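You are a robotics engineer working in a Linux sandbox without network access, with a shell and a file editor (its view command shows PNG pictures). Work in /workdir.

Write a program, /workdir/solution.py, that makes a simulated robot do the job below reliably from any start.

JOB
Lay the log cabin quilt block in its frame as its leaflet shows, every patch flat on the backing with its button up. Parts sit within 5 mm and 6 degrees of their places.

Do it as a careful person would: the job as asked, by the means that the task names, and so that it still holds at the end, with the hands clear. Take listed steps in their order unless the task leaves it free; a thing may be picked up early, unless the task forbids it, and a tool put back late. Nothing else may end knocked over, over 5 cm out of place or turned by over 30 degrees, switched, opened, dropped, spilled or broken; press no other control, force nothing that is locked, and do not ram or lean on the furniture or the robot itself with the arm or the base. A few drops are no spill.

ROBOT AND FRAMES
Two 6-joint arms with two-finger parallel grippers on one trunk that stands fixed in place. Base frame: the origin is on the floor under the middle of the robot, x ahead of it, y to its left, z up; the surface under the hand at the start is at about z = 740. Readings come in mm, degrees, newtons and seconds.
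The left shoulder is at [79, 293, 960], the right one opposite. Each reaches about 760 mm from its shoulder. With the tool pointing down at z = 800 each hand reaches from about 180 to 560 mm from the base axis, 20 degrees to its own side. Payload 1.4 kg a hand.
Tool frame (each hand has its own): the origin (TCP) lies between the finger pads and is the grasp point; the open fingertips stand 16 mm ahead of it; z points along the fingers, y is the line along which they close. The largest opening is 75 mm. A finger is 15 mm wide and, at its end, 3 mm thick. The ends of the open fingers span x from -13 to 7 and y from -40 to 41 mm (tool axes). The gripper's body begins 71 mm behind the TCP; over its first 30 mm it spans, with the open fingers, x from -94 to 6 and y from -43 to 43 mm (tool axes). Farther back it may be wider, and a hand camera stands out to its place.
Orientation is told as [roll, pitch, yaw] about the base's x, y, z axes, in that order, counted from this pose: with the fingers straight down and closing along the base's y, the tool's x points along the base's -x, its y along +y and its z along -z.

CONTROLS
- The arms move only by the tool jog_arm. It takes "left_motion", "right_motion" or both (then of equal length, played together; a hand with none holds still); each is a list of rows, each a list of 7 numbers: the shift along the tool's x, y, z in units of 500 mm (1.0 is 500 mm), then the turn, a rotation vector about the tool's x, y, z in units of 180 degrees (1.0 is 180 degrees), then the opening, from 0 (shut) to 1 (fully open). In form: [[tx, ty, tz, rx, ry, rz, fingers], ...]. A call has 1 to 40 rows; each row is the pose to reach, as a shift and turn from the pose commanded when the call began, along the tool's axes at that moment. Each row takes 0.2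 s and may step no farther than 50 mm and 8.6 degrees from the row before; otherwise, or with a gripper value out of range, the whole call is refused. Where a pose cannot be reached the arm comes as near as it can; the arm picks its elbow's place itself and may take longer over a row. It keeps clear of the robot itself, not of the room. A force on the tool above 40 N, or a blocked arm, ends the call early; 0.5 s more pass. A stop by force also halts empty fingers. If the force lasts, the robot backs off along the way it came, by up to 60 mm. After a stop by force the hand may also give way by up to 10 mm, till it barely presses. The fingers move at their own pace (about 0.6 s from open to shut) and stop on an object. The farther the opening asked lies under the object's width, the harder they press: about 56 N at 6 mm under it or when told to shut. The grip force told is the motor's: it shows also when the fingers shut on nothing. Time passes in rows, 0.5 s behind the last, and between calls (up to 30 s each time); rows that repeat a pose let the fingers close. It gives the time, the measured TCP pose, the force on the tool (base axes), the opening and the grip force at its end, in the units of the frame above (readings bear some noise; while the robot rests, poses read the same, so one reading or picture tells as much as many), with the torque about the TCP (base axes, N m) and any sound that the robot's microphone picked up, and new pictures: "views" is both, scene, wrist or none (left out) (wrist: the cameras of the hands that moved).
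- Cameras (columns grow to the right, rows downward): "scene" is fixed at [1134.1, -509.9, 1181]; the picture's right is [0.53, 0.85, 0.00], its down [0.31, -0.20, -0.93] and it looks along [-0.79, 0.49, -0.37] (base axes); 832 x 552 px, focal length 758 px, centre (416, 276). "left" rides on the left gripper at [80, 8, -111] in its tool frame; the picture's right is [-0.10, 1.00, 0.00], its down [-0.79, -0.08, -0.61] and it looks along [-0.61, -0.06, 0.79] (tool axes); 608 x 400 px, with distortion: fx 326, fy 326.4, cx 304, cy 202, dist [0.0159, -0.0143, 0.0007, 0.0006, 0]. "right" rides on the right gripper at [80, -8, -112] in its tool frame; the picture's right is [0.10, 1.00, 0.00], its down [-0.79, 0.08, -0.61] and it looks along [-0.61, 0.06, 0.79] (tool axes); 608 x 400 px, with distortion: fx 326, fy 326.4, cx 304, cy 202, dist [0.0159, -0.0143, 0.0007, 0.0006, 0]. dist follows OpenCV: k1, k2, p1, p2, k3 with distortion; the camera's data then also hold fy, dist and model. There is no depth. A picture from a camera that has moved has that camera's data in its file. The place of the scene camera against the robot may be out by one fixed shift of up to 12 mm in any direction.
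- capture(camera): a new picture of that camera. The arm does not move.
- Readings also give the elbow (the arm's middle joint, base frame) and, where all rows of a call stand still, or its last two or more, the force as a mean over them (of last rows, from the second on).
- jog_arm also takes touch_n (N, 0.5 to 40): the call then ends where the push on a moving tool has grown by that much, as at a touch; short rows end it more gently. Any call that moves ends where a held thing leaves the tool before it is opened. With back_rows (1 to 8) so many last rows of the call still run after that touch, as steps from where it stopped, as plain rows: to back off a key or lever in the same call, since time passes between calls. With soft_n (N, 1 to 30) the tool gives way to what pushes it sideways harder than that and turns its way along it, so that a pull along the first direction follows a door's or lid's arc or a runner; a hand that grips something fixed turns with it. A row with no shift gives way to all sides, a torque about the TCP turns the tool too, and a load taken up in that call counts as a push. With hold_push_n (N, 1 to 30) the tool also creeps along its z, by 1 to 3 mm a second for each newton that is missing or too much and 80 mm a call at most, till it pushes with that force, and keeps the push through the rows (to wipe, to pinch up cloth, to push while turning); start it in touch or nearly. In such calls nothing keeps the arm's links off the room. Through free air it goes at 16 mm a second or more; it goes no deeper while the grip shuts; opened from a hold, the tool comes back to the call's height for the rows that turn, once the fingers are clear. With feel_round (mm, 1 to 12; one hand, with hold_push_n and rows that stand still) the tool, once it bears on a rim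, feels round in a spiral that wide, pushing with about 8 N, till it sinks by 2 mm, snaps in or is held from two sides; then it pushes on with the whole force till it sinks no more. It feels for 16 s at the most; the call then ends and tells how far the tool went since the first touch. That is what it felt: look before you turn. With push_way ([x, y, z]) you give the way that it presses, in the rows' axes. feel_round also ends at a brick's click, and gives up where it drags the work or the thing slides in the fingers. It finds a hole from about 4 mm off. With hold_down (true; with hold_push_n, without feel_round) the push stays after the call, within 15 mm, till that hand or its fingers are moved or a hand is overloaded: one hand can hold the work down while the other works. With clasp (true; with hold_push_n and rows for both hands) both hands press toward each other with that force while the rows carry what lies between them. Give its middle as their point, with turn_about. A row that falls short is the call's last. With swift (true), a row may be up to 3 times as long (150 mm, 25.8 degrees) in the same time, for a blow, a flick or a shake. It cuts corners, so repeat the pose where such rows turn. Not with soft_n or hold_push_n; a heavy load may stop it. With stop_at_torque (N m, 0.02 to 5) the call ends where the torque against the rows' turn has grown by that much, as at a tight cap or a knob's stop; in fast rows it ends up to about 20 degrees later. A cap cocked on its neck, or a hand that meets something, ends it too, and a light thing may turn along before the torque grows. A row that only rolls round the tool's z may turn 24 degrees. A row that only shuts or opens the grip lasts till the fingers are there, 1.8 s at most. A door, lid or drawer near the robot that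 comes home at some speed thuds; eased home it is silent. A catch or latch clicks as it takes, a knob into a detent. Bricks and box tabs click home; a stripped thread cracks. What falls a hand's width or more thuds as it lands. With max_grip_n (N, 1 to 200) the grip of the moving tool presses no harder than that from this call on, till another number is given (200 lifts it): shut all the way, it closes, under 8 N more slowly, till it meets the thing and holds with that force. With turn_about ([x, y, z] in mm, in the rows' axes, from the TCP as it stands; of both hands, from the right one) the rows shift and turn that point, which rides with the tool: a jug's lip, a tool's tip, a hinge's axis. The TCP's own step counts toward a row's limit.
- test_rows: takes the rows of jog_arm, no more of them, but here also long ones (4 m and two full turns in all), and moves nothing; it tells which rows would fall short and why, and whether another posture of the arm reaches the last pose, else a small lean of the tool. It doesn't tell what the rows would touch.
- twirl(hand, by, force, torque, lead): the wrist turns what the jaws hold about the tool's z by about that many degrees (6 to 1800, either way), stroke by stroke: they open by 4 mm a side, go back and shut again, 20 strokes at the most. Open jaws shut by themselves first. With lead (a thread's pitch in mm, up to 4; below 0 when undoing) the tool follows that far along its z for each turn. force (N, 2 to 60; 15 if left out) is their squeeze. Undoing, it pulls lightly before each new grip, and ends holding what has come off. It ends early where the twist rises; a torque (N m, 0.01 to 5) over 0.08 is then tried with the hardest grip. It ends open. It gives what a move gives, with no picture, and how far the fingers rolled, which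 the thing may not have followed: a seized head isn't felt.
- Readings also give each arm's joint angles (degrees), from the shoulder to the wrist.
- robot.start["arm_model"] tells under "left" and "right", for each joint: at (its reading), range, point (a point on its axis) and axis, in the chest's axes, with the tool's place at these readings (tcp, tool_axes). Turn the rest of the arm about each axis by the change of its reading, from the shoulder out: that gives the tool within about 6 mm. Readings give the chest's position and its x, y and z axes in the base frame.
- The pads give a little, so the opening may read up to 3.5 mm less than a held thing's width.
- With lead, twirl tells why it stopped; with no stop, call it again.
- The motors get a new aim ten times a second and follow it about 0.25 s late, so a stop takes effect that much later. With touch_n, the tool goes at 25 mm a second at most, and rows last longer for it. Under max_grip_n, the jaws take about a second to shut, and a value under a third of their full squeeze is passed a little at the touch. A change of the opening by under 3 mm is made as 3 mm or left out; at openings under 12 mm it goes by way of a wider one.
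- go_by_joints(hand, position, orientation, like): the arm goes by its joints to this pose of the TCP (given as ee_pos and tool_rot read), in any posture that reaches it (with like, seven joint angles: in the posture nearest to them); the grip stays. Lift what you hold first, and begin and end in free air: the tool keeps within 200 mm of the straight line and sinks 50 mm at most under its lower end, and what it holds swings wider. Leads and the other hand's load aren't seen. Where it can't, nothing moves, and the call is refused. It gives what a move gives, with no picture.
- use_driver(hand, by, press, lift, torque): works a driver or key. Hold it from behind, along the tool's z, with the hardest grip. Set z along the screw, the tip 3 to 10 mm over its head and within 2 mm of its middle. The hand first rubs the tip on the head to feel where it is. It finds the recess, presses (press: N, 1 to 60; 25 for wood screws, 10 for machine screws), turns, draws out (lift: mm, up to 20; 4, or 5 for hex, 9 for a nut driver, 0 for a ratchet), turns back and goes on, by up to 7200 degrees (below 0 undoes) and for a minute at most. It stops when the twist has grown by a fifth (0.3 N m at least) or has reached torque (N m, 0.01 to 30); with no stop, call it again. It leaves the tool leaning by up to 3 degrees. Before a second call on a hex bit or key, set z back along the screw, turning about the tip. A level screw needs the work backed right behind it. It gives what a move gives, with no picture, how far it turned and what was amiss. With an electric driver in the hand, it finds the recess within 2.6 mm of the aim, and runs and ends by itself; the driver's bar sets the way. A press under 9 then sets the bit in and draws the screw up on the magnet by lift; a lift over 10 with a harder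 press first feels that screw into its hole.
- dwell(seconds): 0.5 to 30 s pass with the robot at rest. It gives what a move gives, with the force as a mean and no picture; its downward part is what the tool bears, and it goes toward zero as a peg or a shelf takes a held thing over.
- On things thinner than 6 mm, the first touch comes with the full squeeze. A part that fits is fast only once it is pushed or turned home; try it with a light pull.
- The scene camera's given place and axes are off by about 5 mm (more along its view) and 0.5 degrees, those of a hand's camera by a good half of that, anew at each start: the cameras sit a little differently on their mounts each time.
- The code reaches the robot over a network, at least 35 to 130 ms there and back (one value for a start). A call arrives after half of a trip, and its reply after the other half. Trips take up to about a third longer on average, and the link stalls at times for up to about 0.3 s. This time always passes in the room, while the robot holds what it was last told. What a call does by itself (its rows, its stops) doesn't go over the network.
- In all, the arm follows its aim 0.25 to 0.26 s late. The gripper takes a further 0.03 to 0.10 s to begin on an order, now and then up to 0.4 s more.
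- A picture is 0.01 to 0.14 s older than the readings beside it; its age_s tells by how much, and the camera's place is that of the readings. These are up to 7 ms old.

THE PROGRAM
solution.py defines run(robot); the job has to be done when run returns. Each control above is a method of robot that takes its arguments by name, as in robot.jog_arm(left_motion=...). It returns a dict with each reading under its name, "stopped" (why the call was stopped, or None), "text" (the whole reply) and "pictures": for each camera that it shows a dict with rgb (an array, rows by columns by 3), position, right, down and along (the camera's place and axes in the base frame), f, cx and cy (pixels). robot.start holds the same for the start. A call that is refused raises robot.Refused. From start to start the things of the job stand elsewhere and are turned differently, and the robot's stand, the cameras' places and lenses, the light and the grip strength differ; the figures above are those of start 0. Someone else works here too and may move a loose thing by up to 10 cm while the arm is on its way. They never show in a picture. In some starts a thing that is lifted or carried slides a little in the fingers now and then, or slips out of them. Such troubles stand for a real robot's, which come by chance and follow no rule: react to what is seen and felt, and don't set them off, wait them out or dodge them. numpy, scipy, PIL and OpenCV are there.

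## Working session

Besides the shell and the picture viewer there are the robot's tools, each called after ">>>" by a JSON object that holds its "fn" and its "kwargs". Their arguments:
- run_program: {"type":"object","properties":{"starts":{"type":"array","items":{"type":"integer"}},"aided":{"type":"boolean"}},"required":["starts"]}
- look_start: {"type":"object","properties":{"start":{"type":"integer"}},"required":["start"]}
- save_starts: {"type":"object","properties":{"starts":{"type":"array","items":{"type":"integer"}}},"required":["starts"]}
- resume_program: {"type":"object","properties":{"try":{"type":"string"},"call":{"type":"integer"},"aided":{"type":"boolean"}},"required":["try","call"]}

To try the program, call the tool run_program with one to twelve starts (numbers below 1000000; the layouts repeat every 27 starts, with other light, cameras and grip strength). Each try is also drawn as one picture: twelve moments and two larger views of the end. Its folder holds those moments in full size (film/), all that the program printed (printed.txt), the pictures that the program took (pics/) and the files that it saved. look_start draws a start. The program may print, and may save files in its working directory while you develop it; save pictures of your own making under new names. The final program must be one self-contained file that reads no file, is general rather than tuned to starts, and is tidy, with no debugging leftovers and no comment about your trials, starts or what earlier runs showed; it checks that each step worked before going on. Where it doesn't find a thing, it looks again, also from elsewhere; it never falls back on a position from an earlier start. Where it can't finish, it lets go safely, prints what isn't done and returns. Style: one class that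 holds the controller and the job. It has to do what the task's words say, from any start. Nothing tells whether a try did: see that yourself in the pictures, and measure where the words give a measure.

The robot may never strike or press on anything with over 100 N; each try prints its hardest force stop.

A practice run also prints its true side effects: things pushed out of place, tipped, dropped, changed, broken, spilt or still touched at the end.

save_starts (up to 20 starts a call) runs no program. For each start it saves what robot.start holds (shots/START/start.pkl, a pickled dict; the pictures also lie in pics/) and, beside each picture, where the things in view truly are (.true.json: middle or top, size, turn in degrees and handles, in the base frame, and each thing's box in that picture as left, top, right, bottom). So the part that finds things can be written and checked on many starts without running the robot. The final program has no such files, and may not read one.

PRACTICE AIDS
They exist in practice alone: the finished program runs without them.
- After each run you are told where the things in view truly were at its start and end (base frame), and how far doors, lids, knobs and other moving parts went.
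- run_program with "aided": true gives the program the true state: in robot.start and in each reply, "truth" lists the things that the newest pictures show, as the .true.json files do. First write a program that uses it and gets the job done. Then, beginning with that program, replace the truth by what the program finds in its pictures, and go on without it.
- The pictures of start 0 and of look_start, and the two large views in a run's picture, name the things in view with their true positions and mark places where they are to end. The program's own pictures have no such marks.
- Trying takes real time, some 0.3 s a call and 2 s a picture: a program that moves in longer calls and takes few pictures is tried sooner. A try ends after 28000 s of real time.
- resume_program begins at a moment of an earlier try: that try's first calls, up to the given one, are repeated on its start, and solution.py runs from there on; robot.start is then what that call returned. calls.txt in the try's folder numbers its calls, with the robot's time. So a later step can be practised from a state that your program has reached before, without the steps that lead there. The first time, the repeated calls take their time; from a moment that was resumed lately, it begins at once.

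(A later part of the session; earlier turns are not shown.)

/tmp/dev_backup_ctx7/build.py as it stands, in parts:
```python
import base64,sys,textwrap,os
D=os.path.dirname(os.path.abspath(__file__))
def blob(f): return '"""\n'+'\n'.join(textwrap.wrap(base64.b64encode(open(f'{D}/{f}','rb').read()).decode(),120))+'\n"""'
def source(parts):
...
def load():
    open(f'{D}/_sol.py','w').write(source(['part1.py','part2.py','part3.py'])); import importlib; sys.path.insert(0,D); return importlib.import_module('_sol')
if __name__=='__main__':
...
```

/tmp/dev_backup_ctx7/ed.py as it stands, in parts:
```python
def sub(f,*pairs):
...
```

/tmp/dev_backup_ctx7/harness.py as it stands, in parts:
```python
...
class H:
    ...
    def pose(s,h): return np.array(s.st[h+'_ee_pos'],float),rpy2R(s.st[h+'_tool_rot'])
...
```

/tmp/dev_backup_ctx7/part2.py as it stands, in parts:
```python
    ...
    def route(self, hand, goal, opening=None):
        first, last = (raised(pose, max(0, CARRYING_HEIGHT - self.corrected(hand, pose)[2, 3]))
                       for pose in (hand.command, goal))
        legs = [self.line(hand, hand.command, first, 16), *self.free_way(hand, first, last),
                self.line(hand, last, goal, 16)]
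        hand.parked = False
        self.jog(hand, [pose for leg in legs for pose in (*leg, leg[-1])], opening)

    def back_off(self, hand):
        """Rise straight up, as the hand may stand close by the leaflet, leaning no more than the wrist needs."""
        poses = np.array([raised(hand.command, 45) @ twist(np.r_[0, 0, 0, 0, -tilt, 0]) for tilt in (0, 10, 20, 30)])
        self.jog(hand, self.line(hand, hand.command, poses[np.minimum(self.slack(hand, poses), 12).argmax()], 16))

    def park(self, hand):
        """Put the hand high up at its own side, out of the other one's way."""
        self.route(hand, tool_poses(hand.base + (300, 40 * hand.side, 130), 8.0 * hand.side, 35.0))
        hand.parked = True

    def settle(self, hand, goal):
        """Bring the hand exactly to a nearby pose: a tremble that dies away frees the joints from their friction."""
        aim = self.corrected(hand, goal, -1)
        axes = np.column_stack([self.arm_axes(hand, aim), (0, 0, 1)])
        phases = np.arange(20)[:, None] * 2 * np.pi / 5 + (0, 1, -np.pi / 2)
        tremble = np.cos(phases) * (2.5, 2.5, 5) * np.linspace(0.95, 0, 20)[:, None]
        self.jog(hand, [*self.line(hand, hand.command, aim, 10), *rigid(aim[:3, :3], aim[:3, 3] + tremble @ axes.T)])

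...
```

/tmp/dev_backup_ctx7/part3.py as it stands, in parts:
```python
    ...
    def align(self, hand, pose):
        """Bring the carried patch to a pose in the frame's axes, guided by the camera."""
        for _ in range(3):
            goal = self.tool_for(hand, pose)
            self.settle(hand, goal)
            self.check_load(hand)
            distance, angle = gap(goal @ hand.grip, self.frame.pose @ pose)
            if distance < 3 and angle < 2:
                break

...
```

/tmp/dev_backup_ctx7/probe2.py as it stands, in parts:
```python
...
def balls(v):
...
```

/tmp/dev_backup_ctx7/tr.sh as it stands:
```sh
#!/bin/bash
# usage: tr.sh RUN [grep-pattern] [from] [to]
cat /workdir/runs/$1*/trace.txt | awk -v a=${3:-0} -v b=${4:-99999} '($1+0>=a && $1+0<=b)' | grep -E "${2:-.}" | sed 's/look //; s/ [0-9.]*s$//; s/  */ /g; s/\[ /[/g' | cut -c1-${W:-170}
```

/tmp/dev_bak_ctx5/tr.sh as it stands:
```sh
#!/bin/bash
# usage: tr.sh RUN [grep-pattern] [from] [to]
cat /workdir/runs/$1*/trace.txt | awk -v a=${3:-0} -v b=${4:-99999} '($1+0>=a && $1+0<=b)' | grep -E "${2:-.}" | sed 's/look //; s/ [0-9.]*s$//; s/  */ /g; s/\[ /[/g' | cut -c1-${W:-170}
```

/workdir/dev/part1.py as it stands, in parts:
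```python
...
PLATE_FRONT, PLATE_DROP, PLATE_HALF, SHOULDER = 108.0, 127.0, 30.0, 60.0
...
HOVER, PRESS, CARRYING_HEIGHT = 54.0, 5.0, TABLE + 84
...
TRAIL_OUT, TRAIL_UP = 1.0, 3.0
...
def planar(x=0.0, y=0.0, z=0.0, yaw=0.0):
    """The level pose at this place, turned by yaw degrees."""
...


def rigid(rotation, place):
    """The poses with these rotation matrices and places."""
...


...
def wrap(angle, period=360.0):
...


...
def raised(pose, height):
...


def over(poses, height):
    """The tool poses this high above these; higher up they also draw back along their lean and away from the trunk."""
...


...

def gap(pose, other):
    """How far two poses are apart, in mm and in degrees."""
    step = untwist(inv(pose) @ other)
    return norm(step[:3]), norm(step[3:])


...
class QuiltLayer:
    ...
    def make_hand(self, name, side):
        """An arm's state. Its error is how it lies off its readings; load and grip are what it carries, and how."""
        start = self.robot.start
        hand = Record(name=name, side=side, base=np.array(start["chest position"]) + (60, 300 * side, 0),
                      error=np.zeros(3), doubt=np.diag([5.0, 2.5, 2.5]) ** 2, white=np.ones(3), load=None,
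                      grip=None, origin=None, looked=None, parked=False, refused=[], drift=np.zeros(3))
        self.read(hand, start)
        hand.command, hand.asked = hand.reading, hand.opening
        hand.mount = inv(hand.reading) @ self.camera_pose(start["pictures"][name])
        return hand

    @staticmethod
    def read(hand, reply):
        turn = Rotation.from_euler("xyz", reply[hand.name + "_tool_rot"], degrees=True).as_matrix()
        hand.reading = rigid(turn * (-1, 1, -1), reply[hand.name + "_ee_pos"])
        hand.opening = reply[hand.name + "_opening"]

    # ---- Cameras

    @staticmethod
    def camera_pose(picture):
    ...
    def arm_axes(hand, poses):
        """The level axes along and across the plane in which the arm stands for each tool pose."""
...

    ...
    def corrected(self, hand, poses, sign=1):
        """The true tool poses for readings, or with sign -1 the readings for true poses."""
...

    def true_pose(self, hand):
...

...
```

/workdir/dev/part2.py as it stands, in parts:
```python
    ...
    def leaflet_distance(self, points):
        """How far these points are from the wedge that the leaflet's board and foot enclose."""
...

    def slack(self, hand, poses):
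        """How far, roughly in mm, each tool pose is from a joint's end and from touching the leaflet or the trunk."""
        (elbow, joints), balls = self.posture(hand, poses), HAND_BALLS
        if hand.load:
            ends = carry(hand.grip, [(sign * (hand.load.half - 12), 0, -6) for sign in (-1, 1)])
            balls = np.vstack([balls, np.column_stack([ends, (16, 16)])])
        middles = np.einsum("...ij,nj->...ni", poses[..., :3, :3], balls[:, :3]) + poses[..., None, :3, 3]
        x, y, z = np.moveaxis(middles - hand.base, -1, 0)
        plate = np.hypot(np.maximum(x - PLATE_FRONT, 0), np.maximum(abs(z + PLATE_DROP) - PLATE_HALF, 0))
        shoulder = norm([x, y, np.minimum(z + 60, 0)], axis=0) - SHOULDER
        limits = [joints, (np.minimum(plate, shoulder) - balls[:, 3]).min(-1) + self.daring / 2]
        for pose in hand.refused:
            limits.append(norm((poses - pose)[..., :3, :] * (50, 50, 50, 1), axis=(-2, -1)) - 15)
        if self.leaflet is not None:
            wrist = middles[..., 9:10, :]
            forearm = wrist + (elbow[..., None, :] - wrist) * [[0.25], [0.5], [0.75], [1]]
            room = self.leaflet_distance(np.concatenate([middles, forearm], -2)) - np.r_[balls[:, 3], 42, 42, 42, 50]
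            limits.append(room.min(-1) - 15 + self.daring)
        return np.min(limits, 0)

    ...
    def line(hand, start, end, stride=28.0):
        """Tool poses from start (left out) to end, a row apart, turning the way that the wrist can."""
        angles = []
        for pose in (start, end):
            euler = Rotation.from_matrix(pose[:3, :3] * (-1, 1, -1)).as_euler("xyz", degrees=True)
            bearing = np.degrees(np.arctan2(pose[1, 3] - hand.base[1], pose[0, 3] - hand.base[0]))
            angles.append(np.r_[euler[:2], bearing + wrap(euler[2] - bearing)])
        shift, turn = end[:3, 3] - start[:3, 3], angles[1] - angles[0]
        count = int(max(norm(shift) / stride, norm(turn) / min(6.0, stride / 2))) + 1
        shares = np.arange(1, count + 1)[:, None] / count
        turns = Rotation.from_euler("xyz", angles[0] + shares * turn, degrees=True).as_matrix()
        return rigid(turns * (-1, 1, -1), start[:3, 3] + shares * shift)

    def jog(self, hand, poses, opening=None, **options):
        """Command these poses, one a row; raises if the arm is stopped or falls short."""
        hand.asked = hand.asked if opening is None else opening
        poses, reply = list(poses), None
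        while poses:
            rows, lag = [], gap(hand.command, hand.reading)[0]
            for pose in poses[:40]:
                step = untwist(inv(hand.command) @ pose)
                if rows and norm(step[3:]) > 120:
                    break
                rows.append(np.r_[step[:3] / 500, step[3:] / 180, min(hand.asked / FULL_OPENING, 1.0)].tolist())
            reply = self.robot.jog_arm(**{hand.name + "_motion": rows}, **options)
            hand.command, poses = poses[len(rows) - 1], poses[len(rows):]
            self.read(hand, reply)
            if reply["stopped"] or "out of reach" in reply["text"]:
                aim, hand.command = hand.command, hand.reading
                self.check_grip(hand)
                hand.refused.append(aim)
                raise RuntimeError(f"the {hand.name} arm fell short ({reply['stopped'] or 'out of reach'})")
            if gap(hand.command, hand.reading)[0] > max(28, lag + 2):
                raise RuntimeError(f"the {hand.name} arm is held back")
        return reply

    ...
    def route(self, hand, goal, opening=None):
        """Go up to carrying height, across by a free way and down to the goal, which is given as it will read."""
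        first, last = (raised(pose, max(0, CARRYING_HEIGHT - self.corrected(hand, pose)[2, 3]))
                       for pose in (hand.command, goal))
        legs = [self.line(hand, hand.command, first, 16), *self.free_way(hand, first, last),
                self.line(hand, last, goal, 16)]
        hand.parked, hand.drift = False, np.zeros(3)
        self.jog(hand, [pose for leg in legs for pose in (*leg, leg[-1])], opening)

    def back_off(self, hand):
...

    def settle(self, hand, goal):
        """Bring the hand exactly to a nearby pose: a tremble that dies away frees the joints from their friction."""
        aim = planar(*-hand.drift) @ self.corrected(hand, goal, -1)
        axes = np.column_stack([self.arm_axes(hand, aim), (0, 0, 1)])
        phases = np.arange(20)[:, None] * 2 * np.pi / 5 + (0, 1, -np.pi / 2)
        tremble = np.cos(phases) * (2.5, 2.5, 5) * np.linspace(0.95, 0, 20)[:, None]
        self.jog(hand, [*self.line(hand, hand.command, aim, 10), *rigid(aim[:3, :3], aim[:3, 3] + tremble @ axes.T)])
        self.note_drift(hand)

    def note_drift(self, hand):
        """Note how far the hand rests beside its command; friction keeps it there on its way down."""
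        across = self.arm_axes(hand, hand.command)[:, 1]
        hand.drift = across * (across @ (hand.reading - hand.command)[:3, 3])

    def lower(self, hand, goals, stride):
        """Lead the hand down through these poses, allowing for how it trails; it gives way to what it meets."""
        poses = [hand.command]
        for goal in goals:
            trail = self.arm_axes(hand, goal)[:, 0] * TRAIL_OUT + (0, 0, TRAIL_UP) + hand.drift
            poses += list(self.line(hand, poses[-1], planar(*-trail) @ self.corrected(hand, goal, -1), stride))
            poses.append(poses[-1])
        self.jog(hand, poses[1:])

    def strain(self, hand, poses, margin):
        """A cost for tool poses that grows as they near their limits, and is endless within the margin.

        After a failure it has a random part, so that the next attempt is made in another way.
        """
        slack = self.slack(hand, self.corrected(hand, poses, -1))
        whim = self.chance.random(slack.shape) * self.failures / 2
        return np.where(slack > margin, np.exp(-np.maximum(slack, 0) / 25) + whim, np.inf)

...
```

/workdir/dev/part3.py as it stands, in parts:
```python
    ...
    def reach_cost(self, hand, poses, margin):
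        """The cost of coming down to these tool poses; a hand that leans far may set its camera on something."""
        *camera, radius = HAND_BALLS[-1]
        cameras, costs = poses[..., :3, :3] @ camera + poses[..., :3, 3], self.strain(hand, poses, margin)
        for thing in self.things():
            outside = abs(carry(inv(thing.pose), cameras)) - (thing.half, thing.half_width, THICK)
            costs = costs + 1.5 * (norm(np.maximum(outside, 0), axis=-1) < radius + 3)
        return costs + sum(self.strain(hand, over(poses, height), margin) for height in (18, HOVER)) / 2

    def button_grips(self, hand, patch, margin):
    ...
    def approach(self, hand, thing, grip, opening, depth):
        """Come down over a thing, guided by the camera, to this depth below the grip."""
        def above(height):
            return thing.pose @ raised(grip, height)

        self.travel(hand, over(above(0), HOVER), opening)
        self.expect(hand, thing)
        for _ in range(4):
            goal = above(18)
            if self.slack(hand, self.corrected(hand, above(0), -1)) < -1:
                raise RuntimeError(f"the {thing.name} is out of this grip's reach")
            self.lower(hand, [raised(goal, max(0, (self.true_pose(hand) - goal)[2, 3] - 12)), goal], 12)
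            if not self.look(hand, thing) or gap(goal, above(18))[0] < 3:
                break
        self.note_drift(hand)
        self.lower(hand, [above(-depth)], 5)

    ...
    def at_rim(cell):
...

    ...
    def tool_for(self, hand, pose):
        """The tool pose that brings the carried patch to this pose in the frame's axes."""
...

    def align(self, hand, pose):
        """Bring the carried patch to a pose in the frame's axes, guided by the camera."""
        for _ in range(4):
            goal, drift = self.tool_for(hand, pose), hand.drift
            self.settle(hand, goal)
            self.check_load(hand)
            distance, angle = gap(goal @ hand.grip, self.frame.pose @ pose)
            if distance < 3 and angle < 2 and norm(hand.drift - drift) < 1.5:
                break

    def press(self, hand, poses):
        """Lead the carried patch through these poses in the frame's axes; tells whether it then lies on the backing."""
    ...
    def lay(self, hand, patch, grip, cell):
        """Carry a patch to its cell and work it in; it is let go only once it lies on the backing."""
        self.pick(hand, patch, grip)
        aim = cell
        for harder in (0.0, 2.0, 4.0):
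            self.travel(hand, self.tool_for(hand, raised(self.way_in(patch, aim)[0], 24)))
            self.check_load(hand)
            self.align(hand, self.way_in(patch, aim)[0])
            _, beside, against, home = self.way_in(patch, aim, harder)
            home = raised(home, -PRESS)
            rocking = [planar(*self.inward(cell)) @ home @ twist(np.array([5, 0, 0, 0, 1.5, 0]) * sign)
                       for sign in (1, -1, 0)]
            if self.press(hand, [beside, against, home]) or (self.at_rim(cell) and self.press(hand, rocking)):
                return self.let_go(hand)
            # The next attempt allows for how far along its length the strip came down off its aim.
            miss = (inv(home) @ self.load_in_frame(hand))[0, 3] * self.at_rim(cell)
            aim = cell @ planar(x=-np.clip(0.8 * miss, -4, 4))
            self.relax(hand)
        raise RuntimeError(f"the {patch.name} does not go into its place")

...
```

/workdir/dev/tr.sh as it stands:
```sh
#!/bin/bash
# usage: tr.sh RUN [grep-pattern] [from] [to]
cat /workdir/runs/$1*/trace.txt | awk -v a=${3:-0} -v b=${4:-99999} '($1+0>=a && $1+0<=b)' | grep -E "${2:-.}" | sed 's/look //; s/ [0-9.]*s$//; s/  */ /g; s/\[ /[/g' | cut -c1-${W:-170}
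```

```bash
cd /workdir/dev && for i in 1 2 3; do cp part$i.py part${i}_033.bak; done; cat ed.py; python - <<'E'
from ed import *
sub('part1.py',
("grip=None, origin=None, looked=None, parked=False, refused=[], drift=np.zeros(3))","grip=None, origin=None, looked=None, parked=False, refused=[], adrift=False)"),
("""        hand.opening = reply[hand.name + "_opening"]
""","""        hand.opening, hand.joints = reply[hand.name + "_opening"], reply[hand.name + "_joint angles"]
"""),
('''def gap(pose, other):''','''def roll_pitch_yaw(pose):
    """A tool pose's orientation as the robot tells it."""
    return Rotation.from_matrix(pose[:3, :3] * (-1, 1, -1)).as_euler("xyz", degrees=True)


def gap(pose, other):'''))
sub('part2.py',
("""            euler = Rotation.from_matrix(pose[:3, :3] * (-1, 1, -1)).as_euler("xyz", degrees=True)
""","""            roll, pitch, yaw = roll_pitch_yaw(pose)
"""),
("np.r_[euler[:2], bearing + wrap(euler[2] - bearing)]","np.array([roll, pitch, bearing + wrap(yaw - bearing)])"),
("aim, hand.command = hand.command, hand.reading","aim, hand.command, hand.adrift = hand.command, hand.reading, True"),
("""        hand.parked, hand.drift = False, np.zeros(3)
        self.jog(hand, [pose for leg in legs for pose in (*leg, leg[-1])], opening)
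""",'''        hand.parked = False
        self.jog(hand, [pose for leg in legs for pose in (*leg, leg[-1])], opening)
        if hand.adrift:
            self.anchor(hand)

    def anchor(self, hand):
        """Give the command afresh in base axes: rows are relative, and after a stop their origin is not known."""
        with suppress(self.robot.Refused):
            reply = self.robot.go_by_joints(hand=hand.name, position=hand.command[:3, 3].tolist(),
                                            orientation=roll_pitch_yaw(hand.command).tolist(), like=hand.joints)
            self.read(hand, reply)
            hand.adrift = bool(reply["stopped"])
'''),
("aim = planar(*-hand.drift) @ self.corrected(hand, goal, -1)","aim = self.corrected(hand, goal, -1)"),
('''        self.note_drift(hand)

    def note_drift(self, hand):
        """Note how far the hand rests beside its command; friction keeps it there on its way down."""
        across = self.arm_axes(hand, hand.command)[:, 1]
        hand.drift = across * (across @ (hand.reading - hand.command)[:3, 3])
''',''),
("(0, 0, TRAIL_UP) + hand.drift","(0, 0, TRAIL_UP)"),
('''    @staticmethod
    def line(hand''','''    def room(self, hand, poses):
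        """The slack for true tool poses."""
        return self.slack(hand, self.corrected(hand, poses, -1))

    @staticmethod
    def line(hand'''),
("        slack = self.slack(hand, self.corrected(hand, poses, -1))\n","        slack = self.room(hand, poses)\n"),
("            room = self.leaflet_distance(np.concatenate([middles, forearm], -2)) - np.r_[balls[:, 3], 42, 42, 42, 50]\n            limits.append(room.min(-1) - 15 + self.daring)",
 "            gaps = self.leaflet_distance(np.concatenate([middles, forearm], -2)) - np.r_[balls[:, 3], 42, 42, 42, 50]\n            limits.append(gaps.min(-1) - 15 + self.daring)"))
sub('part3.py',
('''        """The cost of coming down to these tool poses; a hand that leans far may set its camera on something."""
''','''        """The cost of coming down to these tool poses.

        A hand that leans far may set its camera on something, and near the trunk the plate may cut off its sight.
        """
'''),
('''        return costs + sum(self.strain(hand, over(poses, height), margin) for height in (18, HOVER)) / 2
''','''        sight = 0.4 * poses[..., 0, 3] + 0.6 * (over(poses, HOVER) @ hand.mount)[..., 0, 3]
        costs = costs + 3 * (sight < hand.base[0] + PLATE_FRONT + 12)
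        return costs + sum(self.strain(hand, over(poses, height), margin) for height in (18, HOVER)) / 2
'''),
('''            if self.slack(hand, self.corrected(hand, above(0), -1)) < -1:
                raise RuntimeError(f"the {thing.name} is out of this grip's reach")
            self.lower(hand, [raised(goal, max(0, (self.true_pose(hand) - goal)[2, 3] - 12)), goal], 12)
''','''            if self.room(hand, above(0)) < -1:
                raise RuntimeError(f"the {thing.name} is out of this grip's reach")
            overhead = raised(goal, max(0, (self.true_pose(hand) - goal)[2, 3] - 12))
            self.lower(hand, [overhead, goal] if self.room(hand, overhead) > 8 + self.daring / 2 else [goal], 12)
'''),
("        self.note_drift(hand)\n",""),
("goal, drift = self.tool_for(hand, pose), hand.drift","goal = self.tool_for(hand, pose)"),
(" and norm(hand.drift - drift) < 1.5",""),
('''            if self.press(hand, [beside, against, home]) or (self.at_rim(cell) and self.press(hand, rocking)):
''','''            self.lower(hand, [self.tool_for(hand, beside)], 2.5)
            self.settle(hand, self.tool_for(hand, against), 2.5)
            if self.press(hand, [home]) or (self.at_rim(cell) and self.press(hand, rocking)):
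'''))
sub('part2.py',("def settle(self, hand, goal):","def settle(self, hand, goal, stride=10.0):"),
("        self.jog(hand, [*self.line(hand, hand.command, aim, 10), *rigid(aim[:3, :3], aim[:3, 3] + tremble @ axes.T)])",
 "        shaken = rigid(aim[:3, :3], aim[:3, 3] + tremble @ axes.T)\n        self.jog(hand, [*self.line(hand, hand.command, aim, stride), *shaken])"))
E
grep -n "drift" part?.py; cd .. && python dev/build.py debug.py && python dev/t_plan.py 0 15 7
```

```text
def sub(f,*pairs):
    f='/workdir/dev/'+f; s=open(f).read()
    for a,b in pairs:
        assert s.count(a)==1,(f,a,s.count(a)); s=s.replace(a,b)
    open(f,'w').write(s)
def cut(f,a,b,new):
    f='/workdir/dev/'+f; s=open(f).read(); assert s.count(a)==1,(a,s.count(a)); i=s.index(a); j=s.index(b,i+1) if b else len(s); open(f,'w').write(s[:i]+new+s[j:])
part1.py:201:                      grip=None, origin=None, looked=None, parked=False, refused=[], adrift=False)
part2.py:119:        drift = (self.uncertainty(view, hand.looked) - 2) / 28
part2.py:120:        hand.doubt = hand.doubt + np.diag(np.array([3.5, 0.8, 0.8]) ** 2) * drift
part2.py:303:                aim, hand.command, hand.adrift = hand.command, hand.reading, True
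part2.py:373:        if hand.adrift:
part2.py:382:            hand.adrift = bool(reply["stopped"])
1844 lines
0 [ 480. -195.]  [pir0]  [pur10] Fl25 r10  [yel5] r5 r5 r0 r0 r0 r10 r10 r0 769 4s
15 [ 420. -225.]  [pul30]  [pil5] Fr15  [rel25] r0  [yel5] r0 !10 [whr20] r0 r0 r10 r5 r5 r5  [pul25] r5 931 5s
7 [ 435. -150.]  [whr0]  [pul20]  [crr5]  [rer20] Fr30 r5 r0 r0 r0 r0 r0 r5 r20 r0 736 3s
```

>>> {"fn": "run_program", "kwargs": {"starts": [2013,2040,1041,3012,3039,2009,2036,2067]}}

```text
start 2013: the program ran to its end; ended at 762 s after 312 calls; force stops 0; side effects: none; picture: runs/035_start2013/film.png
truly, at the start (base frame, mm): quilt block frame middle [578.0, -105.0, 749.0], turned 99.0 degrees; square patch middle [547.0, 31.0, 753.0], turned 164.0 degrees; square patch middle [465.0, 105.0, 753.0], turned 123.0 degrees; strip patch middle [180.0, 152.0, 753.0], turned -123.0 degrees; strip patch middle [284.0, -123.0, 753.0], turned 162.0 degrees; strip patch middle [199.0, 23.0, 753.0], turned -137.0 degrees; strip patch middle [370.0, -99.0, 753.0], turned 26.0 degrees; strip patch middle [294.0, -14.0, 753.0], turned 1.0 degrees; strip patch middle [343.0, 64.0, 753.0], turned 1.0 degrees; strip patch middle [339.0, -208.0, 753.0], turned -83.0 degrees; quilt block leaflet middle [491.0, 270.0, 873.0], turned 1.0 degrees
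truly, at the end (base frame, mm): quilt block frame middle [363.0, -263.0, 749.0], turned 99.0 degrees; square patch middle [363.0, -261.0, 761.0], turned -81.0 degrees; square patch middle [359.0, -232.0, 761.0], turned 9.0 degrees; strip patch middle [390.0, -242.0, 761.0], turned -171.0 degrees; strip patch middle [383.0, -288.0, 761.0], turned 99.0 degrees; strip patch middle [334.0, -267.0, 761.0], turned -171.0 degrees; strip patch middle [354.0, -203.0, 761.0], turned 99.0 degrees; strip patch middle [420.0, -238.0, 761.0], turned 9.0 degrees; strip patch middle [388.0, -319.0, 761.0], turned 99.0 degrees; strip patch middle [303.0, -272.0, 761.0], turned 9.0 degrees; quilt block leaflet middle [491.0, 270.0, 873.0], turned 1.0 degrees
The block is laid.
312 calls 700 s

start 2040: the program ran to its end; ended at 735 s after 315 calls; force stops 0; side effects: none; picture: runs/035_start2040/film.png
truly, at the start (base frame, mm): quilt block frame middle [578.0, -105.0, 749.0], turned 99.0 degrees; square patch middle [547.0, 31.0, 753.0], turned 164.0 degrees; square patch middle [465.0, 105.0, 753.0], turned 123.0 degrees; strip patch middle [180.0, 152.0, 753.0], turned -123.0 degrees; strip patch middle [284.0, -123.0, 753.0], turned 162.0 degrees; strip patch middle [199.0, 23.0, 753.0], turned -137.0 degrees; strip patch middle [370.0, -99.0, 753.0], turned 26.0 degrees; strip patch middle [294.0, -14.0, 753.0], turned 1.0 degrees; strip patch middle [343.0, 64.0, 753.0], turned 1.0 degrees; strip patch middle [339.0, -208.0, 753.0], turned -83.0 degrees; quilt block leaflet middle [491.0, 270.0, 873.0], turned 1.0 degrees
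truly, at the end (base frame, mm): quilt block frame middle [362.0, -264.0, 749.0], turned 100.0 degrees; square patch middle [362.0, -264.0, 761.0], turned -80.0 degrees; square patch middle [357.0, -235.0, 761.0], turned -80.0 degrees; strip patch middle [389.0, -245.0, 761.0], turned -170.0 degrees; strip patch middle [382.0, -291.0, 761.0], turned 100.0 degrees; strip patch middle [333.0, -269.0, 761.0], turned -170.0 degrees; strip patch middle [353.0, -205.0, 761.0], turned 100.0 degrees; strip patch middle [419.0, -239.0, 761.0], turned 9.0 degrees; strip patch middle [387.0, -320.0, 761.0], turned 100.0 degrees; strip patch middle [303.0, -275.0, 761.0], turned 9.0 degrees; quilt block leaflet middle [491.0, 270.0, 873.0], turned 1.0 degrees
The block is laid.
315 calls 672 s

start 1041: the program ran to its end; ended at 747 s after 303 calls; force stops 0; side effects: none; picture: runs/035_start1041/film.png
truly, at the start (base frame, mm): quilt block frame middle [578.0, -105.0, 749.0], turned 99.0 degrees; square patch middle [547.0, 31.0, 753.0], turned 164.0 degrees; square patch middle [465.0, 105.0, 753.0], turned 123.0 degrees; strip patch middle [180.0, 152.0, 753.0], turned -123.0 degrees; strip patch middle [284.0, -123.0, 753.0], turned 162.0 degrees; strip patch middle [199.0, 23.0, 753.0], turned -137.0 degrees; strip patch middle [370.0, -99.0, 753.0], turned 26.0 degrees; strip patch middle [294.0, -14.0, 753.0], turned 1.0 degrees; strip patch middle [343.0, 64.0, 753.0], turned 1.0 degrees; strip patch middle [339.0, -208.0, 753.0], turned -83.0 degrees; quilt block leaflet middle [491.0, 270.0, 873.0], turned 1.0 degrees
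truly, at the end (base frame, mm): quilt block frame middle [375.0, -250.0, 749.0], turned 99.0 degrees; square patch middle [375.0, -250.0, 761.0], turned 99.0 degrees; square patch middle [370.0, -221.0, 761.0], turned 9.0 degrees; strip patch middle [402.0, -231.0, 761.0], turned -171.0 degrees; strip patch middle [395.0, -277.0, 761.0], turned 99.0 degrees; strip patch middle [346.0, -254.0, 761.0], turned -171.0 degrees; strip patch middle [366.0, -190.0, 761.0], turned -81.0 degrees; strip patch middle [432.0, -225.0, 761.0], turned 9.0 degrees; strip patch middle [400.0, -306.0, 761.0], turned 99.0 degrees; strip patch middle [315.0, -259.0, 761.0], turned 9.0 degrees; quilt block leaflet middle [491.0, 270.0, 873.0], turned 1.0 degrees
Trying again: the white patch is out of this grip's reach.
The block is laid.
303 calls 676 s

start 3012: the program ran to its end; ended at 735 s after 303 calls; force stops 0; side effects: none; picture: runs/035_start3012/film.png
truly, at the start (base frame, mm): quilt block frame middle [578.0, -105.0, 749.0], turned 99.0 degrees; square patch middle [547.0, 31.0, 753.0], turned 164.0 degrees; square patch middle [465.0, 105.0, 753.0], turned 123.0 degrees; strip patch middle [180.0, 152.0, 753.0], turned -123.0 degrees; strip patch middle [284.0, -123.0, 753.0], turned 162.0 degrees; strip patch middle [199.0, 23.0, 753.0], turned -137.0 degrees; strip patch middle [370.0, -99.0, 753.0], turned 26.0 degrees; strip patch middle [294.0, -14.0, 753.0], turned 1.0 degrees; strip patch middle [343.0, 64.0, 753.0], turned 1.0 degrees; strip patch middle [339.0, -208.0, 753.0], turned -83.0 degrees; quilt block leaflet middle [491.0, 270.0, 873.0], turned 1.0 degrees
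truly, at the end (base frame, mm): quilt block frame middle [363.0, -264.0, 749.0], turned 99.0 degrees; square patch middle [363.0, -263.0, 761.0], turned -81.0 degrees; square patch middle [359.0, -234.0, 761.0], turned -171.0 degrees; strip patch middle [390.0, -244.0, 761.0], turned 9.0 degrees; strip patch middle [382.0, -290.0, 761.0], turned 99.0 degrees; strip patch middle [334.0, -268.0, 761.0], turned -171.0 degrees; strip patch middle [354.0, -204.0, 761.0], turned 99.0 degrees; strip patch middle [420.0, -239.0, 761.0], turned 9.0 degrees; strip patch middle [388.0, -320.0, 761.0], turned 99.0 degrees; strip patch middle [304.0, -273.0, 761.0], turned 9.0 degrees; quilt block leaflet middle [491.0, 270.0, 873.0], turned 1.0 degrees
The block is laid.
303 calls 683 s

start 3039: the program ran to its end; ended at 710 s after 304 calls; force stops 0; side effects: none; picture: runs/035_start3039/film.png
truly, at the start (base frame, mm): quilt block frame middle [578.0, -105.0, 749.0], turned 99.0 degrees; square patch middle [547.0, 31.0, 753.0], turned 164.0 degrees; square patch middle [465.0, 105.0, 753.0], turned 123.0 degrees; strip patch middle [180.0, 152.0, 753.0], turned -123.0 degrees; strip patch middle [284.0, -123.0, 753.0], turned 162.0 degrees; strip patch middle [199.0, 23.0, 753.0], turned -137.0 degrees; strip patch middle [370.0, -99.0, 753.0], turned 26.0 degrees; strip patch middle [294.0, -14.0, 753.0], turned 1.0 degrees; strip patch middle [343.0, 64.0, 753.0], turned 1.0 degrees; strip patch middle [339.0, -208.0, 753.0], turned -83.0 degrees; quilt block leaflet middle [491.0, 270.0, 873.0], turned 1.0 degrees
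truly, at the end (base frame, mm): quilt block frame middle [364.0, -263.0, 749.0], turned 99.0 degrees; square patch middle [364.0, -262.0, 761.0], turned 99.0 degrees; square patch middle [359.0, -233.0, 761.0], turned 9.0 degrees; strip patch middle [391.0, -243.0, 761.0], turned 9.0 degrees; strip patch middle [384.0, -289.0, 761.0], turned 99.0 degrees; strip patch middle [335.0, -267.0, 761.0], turned -171.0 degrees; strip patch middle [355.0, -203.0, 761.0], turned -81.0 degrees; strip patch middle [421.0, -238.0, 761.0], turned 9.0 degrees; strip patch middle [389.0, -318.0, 761.0], turned 99.0 degrees; strip patch middle [304.0, -272.0, 761.0], turned 9.0 degrees; quilt block leaflet middle [491.0, 270.0, 873.0], turned 1.0 degrees
The block is laid.
304 calls 650 s

start 2009: the program ran to its end; ended at 664 s after 278 calls; force stops 0; side effects: none; picture: runs/035_start2009/film.png
truly, at the start (base frame, mm): quilt block frame middle [709.0, -20.0, 749.0], turned 111.0 degrees; square patch middle [683.0, 152.0, 753.0], turned 153.0 degrees; square patch middle [304.0, -172.0, 753.0], turned -132.0 degrees; strip patch middle [344.0, -33.0, 753.0], turned -127.0 degrees; strip patch middle [416.0, -187.0, 753.0], turned 89.0 degrees; strip patch middle [325.0, 62.0, 753.0], turned 65.0 degrees; strip patch middle [515.0, 19.0, 753.0], turned -64.0 degrees; strip patch middle [428.0, 3.0, 753.0], turned -3.0 degrees; strip patch middle [319.0, 197.0, 753.0], turned -33.0 degrees; strip patch middle [472.0, 113.0, 753.0], turned -96.0 degrees; quilt block leaflet middle [629.0, 294.0, 873.0], turned 3.0 degrees
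truly, at the end (base frame, mm): quilt block frame middle [483.0, -166.0, 749.0], turned 124.0 degrees; square patch middle [482.0, -166.0, 761.0], turned -56.0 degrees; square patch middle [466.0, -141.0, 761.0], turned 34.0 degrees; strip patch middle [499.0, -137.0, 761.0], turned -146.0 degrees; strip patch middle [511.0, -182.0, 761.0], turned 124.0 degrees; strip patch middle [457.0, -182.0, 761.0], turned 34.0 degrees; strip patch middle [450.0, -116.0, 761.0], turned 124.0 degrees; strip patch middle [524.0, -120.0, 761.0], turned 33.0 degrees; strip patch middle [528.0, -207.0, 761.0], turned 124.0 degrees; strip patch middle [432.0, -199.0, 761.0], turned 34.0 degrees; quilt block leaflet middle [629.0, 294.0, 873.0], turned 3.0 degrees
The block is laid.
278 calls 616 s

start 2036: the program ran to its end; ended at 727 s after 311 calls; force stops 0; side effects: none; picture: runs/035_start2036/film.png
truly, at the start (base frame, mm): quilt block frame middle [709.0, -20.0, 749.0], turned 111.0 degrees; square patch middle [683.0, 152.0, 753.0], turned 153.0 degrees; square patch middle [304.0, -172.0, 753.0], turned -132.0 degrees; strip patch middle [344.0, -33.0, 753.0], turned -127.0 degrees; strip patch middle [416.0, -187.0, 753.0], turned 89.0 degrees; strip patch middle [325.0, 62.0, 753.0], turned 65.0 degrees; strip patch middle [515.0, 19.0, 753.0], turned -64.0 degrees; strip patch middle [428.0, 3.0, 753.0], turned -3.0 degrees; strip patch middle [319.0, 197.0, 753.0], turned -33.0 degrees; strip patch middle [472.0, 113.0, 753.0], turned -96.0 degrees; quilt block leaflet middle [629.0, 294.0, 873.0], turned 3.0 degrees
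truly, at the end (base frame, mm): quilt block frame middle [443.0, -210.0, 749.0], turned 110.0 degrees; square patch middle [443.0, -209.0, 761.0], turned 20.0 degrees; square patch middle [433.0, -181.0, 761.0], turned -70.0 degrees; strip patch middle [465.0, -185.0, 761.0], turned -160.0 degrees; strip patch middle [467.0, -232.0, 761.0], turned 110.0 degrees; strip patch middle [415.0, -219.0, 761.0], turned 20.0 degrees; strip patch middle [423.0, -153.0, 761.0], turned -70.0 degrees; strip patch middle [494.0, -175.0, 761.0], turned 20.0 degrees; strip patch middle [478.0, -260.0, 761.0], turned -70.0 degrees; strip patch middle [386.0, -230.0, 761.0], turned 20.0 degrees; quilt block leaflet middle [629.0, 294.0, 873.0], turned 3.0 degrees
Trying again: the purple patch slipped from the fingers.
The block is laid.
311 calls 664 s

start 2067: the program ran to its end; ended at 717 s after 304 calls; force stops 0; side effects: none; picture: runs/035_start2067/film.png
truly, at the start (base frame, mm): quilt block frame middle [578.0, -105.0, 749.0], turned 99.0 degrees; square patch middle [547.0, 31.0, 753.0], turned 164.0 degrees; square patch middle [465.0, 105.0, 753.0], turned 123.0 degrees; strip patch middle [180.0, 152.0, 753.0], turned -123.0 degrees; strip patch middle [284.0, -123.0, 753.0], turned 162.0 degrees; strip patch middle [199.0, 23.0, 753.0], turned -137.0 degrees; strip patch middle [370.0, -99.0, 753.0], turned 26.0 degrees; strip patch middle [294.0, -14.0, 753.0], turned 1.0 degrees; strip patch middle [343.0, 64.0, 753.0], turned 1.0 degrees; strip patch middle [339.0, -208.0, 753.0], turned -83.0 degrees; quilt block leaflet middle [491.0, 270.0, 873.0], turned 1.0 degrees
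truly, at the end (base frame, mm): quilt block frame middle [365.0, -263.0, 749.0], turned 99.0 degrees; square patch middle [365.0, -262.0, 761.0], turned 99.0 degrees; square patch middle [360.0, -233.0, 761.0], turned -81.0 degrees; strip patch middle [392.0, -243.0, 761.0], turned -171.0 degrees; strip patch middle [384.0, -289.0, 761.0], turned 99.0 degrees; strip patch middle [336.0, -267.0, 761.0], turned -171.0 degrees; strip patch middle [356.0, -203.0, 761.0], turned 99.0 degrees; strip patch middle [422.0, -238.0, 761.0], turned 9.0 degrees; strip patch middle [390.0, -319.0, 761.0], turned 99.0 degrees; strip patch middle [306.0, -272.0, 761.0], turned -171.0 degrees; quilt block leaflet middle [491.0, 270.0, 873.0], turned 1.0 degrees
The block is laid.
304 calls 652 s
```

```bash
cd /workdir
cd dev && python t_press.py 035; cat judge.py; for s in 2013 2040 3012; do ./tr.sh 035_start$s 'block' | tail -9 | cut -c1-210; done; ls ../runs/035_start2013
```

```text
035_start1041 
035_start2009 
035_start2013 
035_start2036 
035_start2040 
035_start2067 
035_start3012 
035_start3039 
red Counter({1: 8})
yellow Counter({1: 8})
white Counter({1: 8})
teal Counter({1: 8})
blue Counter({1: 8})
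pink Counter({1: 8})
cream Counter({1: 8})
green Counter({1: 8})
purple Counter({1: 8})
# usage: lines "start fx fy fyaw  x y yaw (x9)"; prints the worst offsets from the cells
import sys,numpy as np
B=[(30,0,0,0),(30,0,1,0),(60,1,.5,90),(60,.5,-1,0),(90,-1,0,90),(90,0,2,0),(120,2,.5,90),(120,.5,-2,0),(150,-2,0,90)]
for line in sys.stdin:
    v=[float(x) for x in line.split()]
    if not v: continue
    f=complex(v[1],v[2]); P=np.array(v[4:]).reshape(9,3); res=[]
    for k in range(4):
        a=v[3]+90*k; r=np.exp(1j*np.radians(a))
        d=max(abs(complex(*p[:2])-f-r*30*complex(b[1],b[2])) for p,b in zip(P,B))
        t=max(abs((p[2]+90-a-b[3]+per/2)%per-per/2) for p,b in zip(P,B) for per in [90 if b[0]==30 else 180])
        res.append((round(d,1),t))
    print(int(v[0]),*min(res),end=' | ')
151 block re[1.8 -0.7 -1.1] ye[1.3 -1. -1.4] 
167 block re[1.8 -0.6 -1. ] ye[1.5 -1. -1.3] 
187 block re[-1.1 -0.6 0. ] ye[0.4 -1.1 0.8] wh[1.2 -0.2 0.2] 
207 block re[-1.1 -0.6 -0.1] ye[0. -1.3 0.3] wh[1.2 -0.2 0.2] te[2. -1.1 0.3] 
227 block re[5.1 2.1 0.6] ye[4.5 1.3 1.1] wh[5.2 0.6 0.9] te[2.9 -1.2 -0.1] bl[1.6 -0.5 -0.2] 
248 block re[4.7 -2.1 0. ] ye[4.2 -2.7 0.3] wh[4.8 -2.6 0.2] te[2.7 -2.4 -0.2] bl[1.4 -3. 0.1] pi[1.6 -2.9 -0.4] 
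270 block re[-1.4 -2.7 1.4] ye[-2.4 -3.6 2.7] wh[-1.9 -2.7 1.9] te[-1.2 -3.4 1.6] bl[-1.2 -3.4 1.2] pi[-3.9 -3.2 0.9] cr[-1.9 -2.2 1.7] 
290 block re[-2.1 1.8 -0.3] ye[-1.5 0.9 0.4] wh[-1.8 1.1 -0.6] te[-3.5 -7.1 -0.8] bl[-2.3 0.6 -1. ] pi[-3.5 0.7 -0.2] cr[-1.6 0.3 1.3] gr[0.3 0. 0.1] 
310 block re[0.8 1.7 -0. ] ye[1.1 0.9 0.3] wh[0.9 1.2 0.1] te[0.6 1.5 -0.3] bl[1.4 0.4 -0.2] pi[1.3 0.6 -0.3] cr[1. 0.3 0.3] gr[1.1 0. -0.1] pu[-0.5 0.7 0.1] 
156 block re[0.5 0.6 -0.9] ye[1.9 0.6 -2.4] 
177 block re[-2.6 0.6 -0. ] ye[-2.6 0.5 -2.3] wh[0.8 -0.3 -0.2] 
197 block re[-2.6 0.4 -0.1] ye[-2.7 0.3 -1.8] wh[0.7 -0.2 0. ] te[1.1 -0.6 0.2] 
217 block re[3.5 2.5 -0.5] ye[3. 1.9 -0.7] wh[3.6 0.3 -0.1] te[1.8 -0.7 -0.3] bl[1.9 -0.5 -0.4] 
237 block re[3. -1.5 0.1] ye[2.3 -2. -0.8] wh[3.7 -2.1 -0. ] te[1.7 -1.7 -0.5] bl[1.9 -2.4 0.1] pi[-0.8 -2.2 -0.1] 
257 block re[-1.4 -1.5 0.3] ye[-1.5 -2.1 0.5] wh[-1.5 -1.6 0.6] te[-1.9 -1.9 0.2] bl[-1.2 -2.3 -0.2] pi[-2.3 -2.2 0.1] cr[-1.1 -3.8 0.5] 
277 block re[-1. 0.4 0.2] ye[-1.1 0.2 -0.4] wh[-1. 0.3 0.2] te[-1.3 0.5 -0.2] bl[-0.5 0.6 0.1] pi[-1.8 0.2 -0.8] cr[-0.3 0.5 0.4] gr[-2.5 0.5 -0.1] 
293 block re[-1.1 0.5 0.2] ye[-1.2 0.2 -0.3] wh[-1. 0.4 0.3] te[-1.3 0.7 -0.2] bl[-0.6 0.7 0.1] pi[-1.9 0.3 -0.7] cr[-0.4 0.7 0.4] gr[-2.5 0.6 -0. ] 
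313 block re[0.4 0.6 0.3] ye[0.4 0.4 0.6] wh[0.5 0.7 0.4] te[0.4 0.8 0.1] bl[1. 0.8 0.1] pi[1. 0.7 0.1] cr[0.5 0.9 -0.2] gr[1.3 0.9 0.2] pu[-0.1 -0.1 -0. ] 
143 block re[1.9 0.3 0.9] ye[1.1 1. -0.5] 
159 block re[1.9 0.2 1. ] ye[1. 1. -0.5] 
180 block re[-0.1 0.2 0.2] ye[-0.1 0.7 -0.7] wh[1.5 0.3 0.2] 
200 block re[-0.1 0.1 -0.4] ye[-0.1 0.8 -0.5] wh[1.5 0.4 0.2] te[2.6 -1.3 0.3] 
220 block re[4.8 2.1 0.5] ye[3.4 1.7 0.4] wh[3.6 0.6 1.6] te[3.3 -1.4 0. ] bl[3.9 -2. 0.1] 
241 block re[4.1 -2.3 0. ] ye[3. -2.3 0.2] wh[3.2 -3.2 0.5] te[3.2 -2.5 -0. ] bl[3.7 -3.2 0.1] pi[0.2 -2.2 -0.4] 
261 block re[0.1 -2.2 -0.1] ye[-0.5 -2.3 0.7] wh[-0.9 -3. 0.5] te[-0.6 -2.5 0. ] bl[0.2 -3.1 -0.4] pi[-0.7 -2.2 -0.1] cr[0.5 -3.6 0.2] 
281 block re[0.6 1.1 -0.4] ye[0.3 0.8 -0.2] wh[-0.3 0.3 -0.1] te[-0.1 1.2 -0.5] bl[0.7 0.8 -0.3] pi[0. 0.4 -0.7] cr[1.4 0.5 0.1] gr[-0.1 0.5 -0.3] 
301 block re[0.4 1.2 0.2] ye[-0. 1. 0.2] wh[-0.5 0.6 0.2] te[0.3 1.3 -0.2] bl[1. 0.8 0. ] pi[0.9 0.6 -0.1] cr[0.9 0.8 0.3] gr[1.1 0.7 0. ] pu[0.3 -0.2 0.1] 
calls.txt
film
film.png
log.pkl
pics
printed.txt
solution.py
states.pkl
trace.txt
```

```bash
cd /workdir/dev && python - <<'E'
from ed import *
sub('part2.py',("def settle(self, hand, goal, stride=10.0):","def settle(self, hand, goal):"),
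("        shaken = rigid(aim[:3, :3], aim[:3, 3] + tremble @ axes.T)\n        self.jog(hand, [*self.line(hand, hand.command, aim, stride), *shaken])",
"        self.jog(hand, [*self.line(hand, hand.command, aim, 10), *rigid(aim[:3, :3], aim[:3, 3] + tremble @ axes.T)])"))
sub('part3.py',('''            self.lower(hand, [self.tool_for(hand, beside)], 2.5)
            self.settle(hand, self.tool_for(hand, against), 2.5)
''','''            self.lower(hand, [self.tool_for(hand, pose) for pose in (beside, against)], 2.5)
            if self.at_rim(cell):
                self.settle(hand, self.tool_for(hand, against))
'''))
E
cd .. && python dev/build.py debug.py; cat start0/pics/000_scene.json | head -30; ls start0/pics
```

```text
1844 lines
{"position": [1134.1, -509.9, 1181.0], "right": [0.5311, 0.8473, 0.0], "down": [0.3138, -0.1967, -0.9289], "along": [-0.787, 0.4934, -0.3704], "f": 758.3, "cx": 416.0, "cy": 276.0, "age_s": 0.064}000_left.json
000_left.png
000_right.json
000_right.png
000_scene.json
000_scene.png
```

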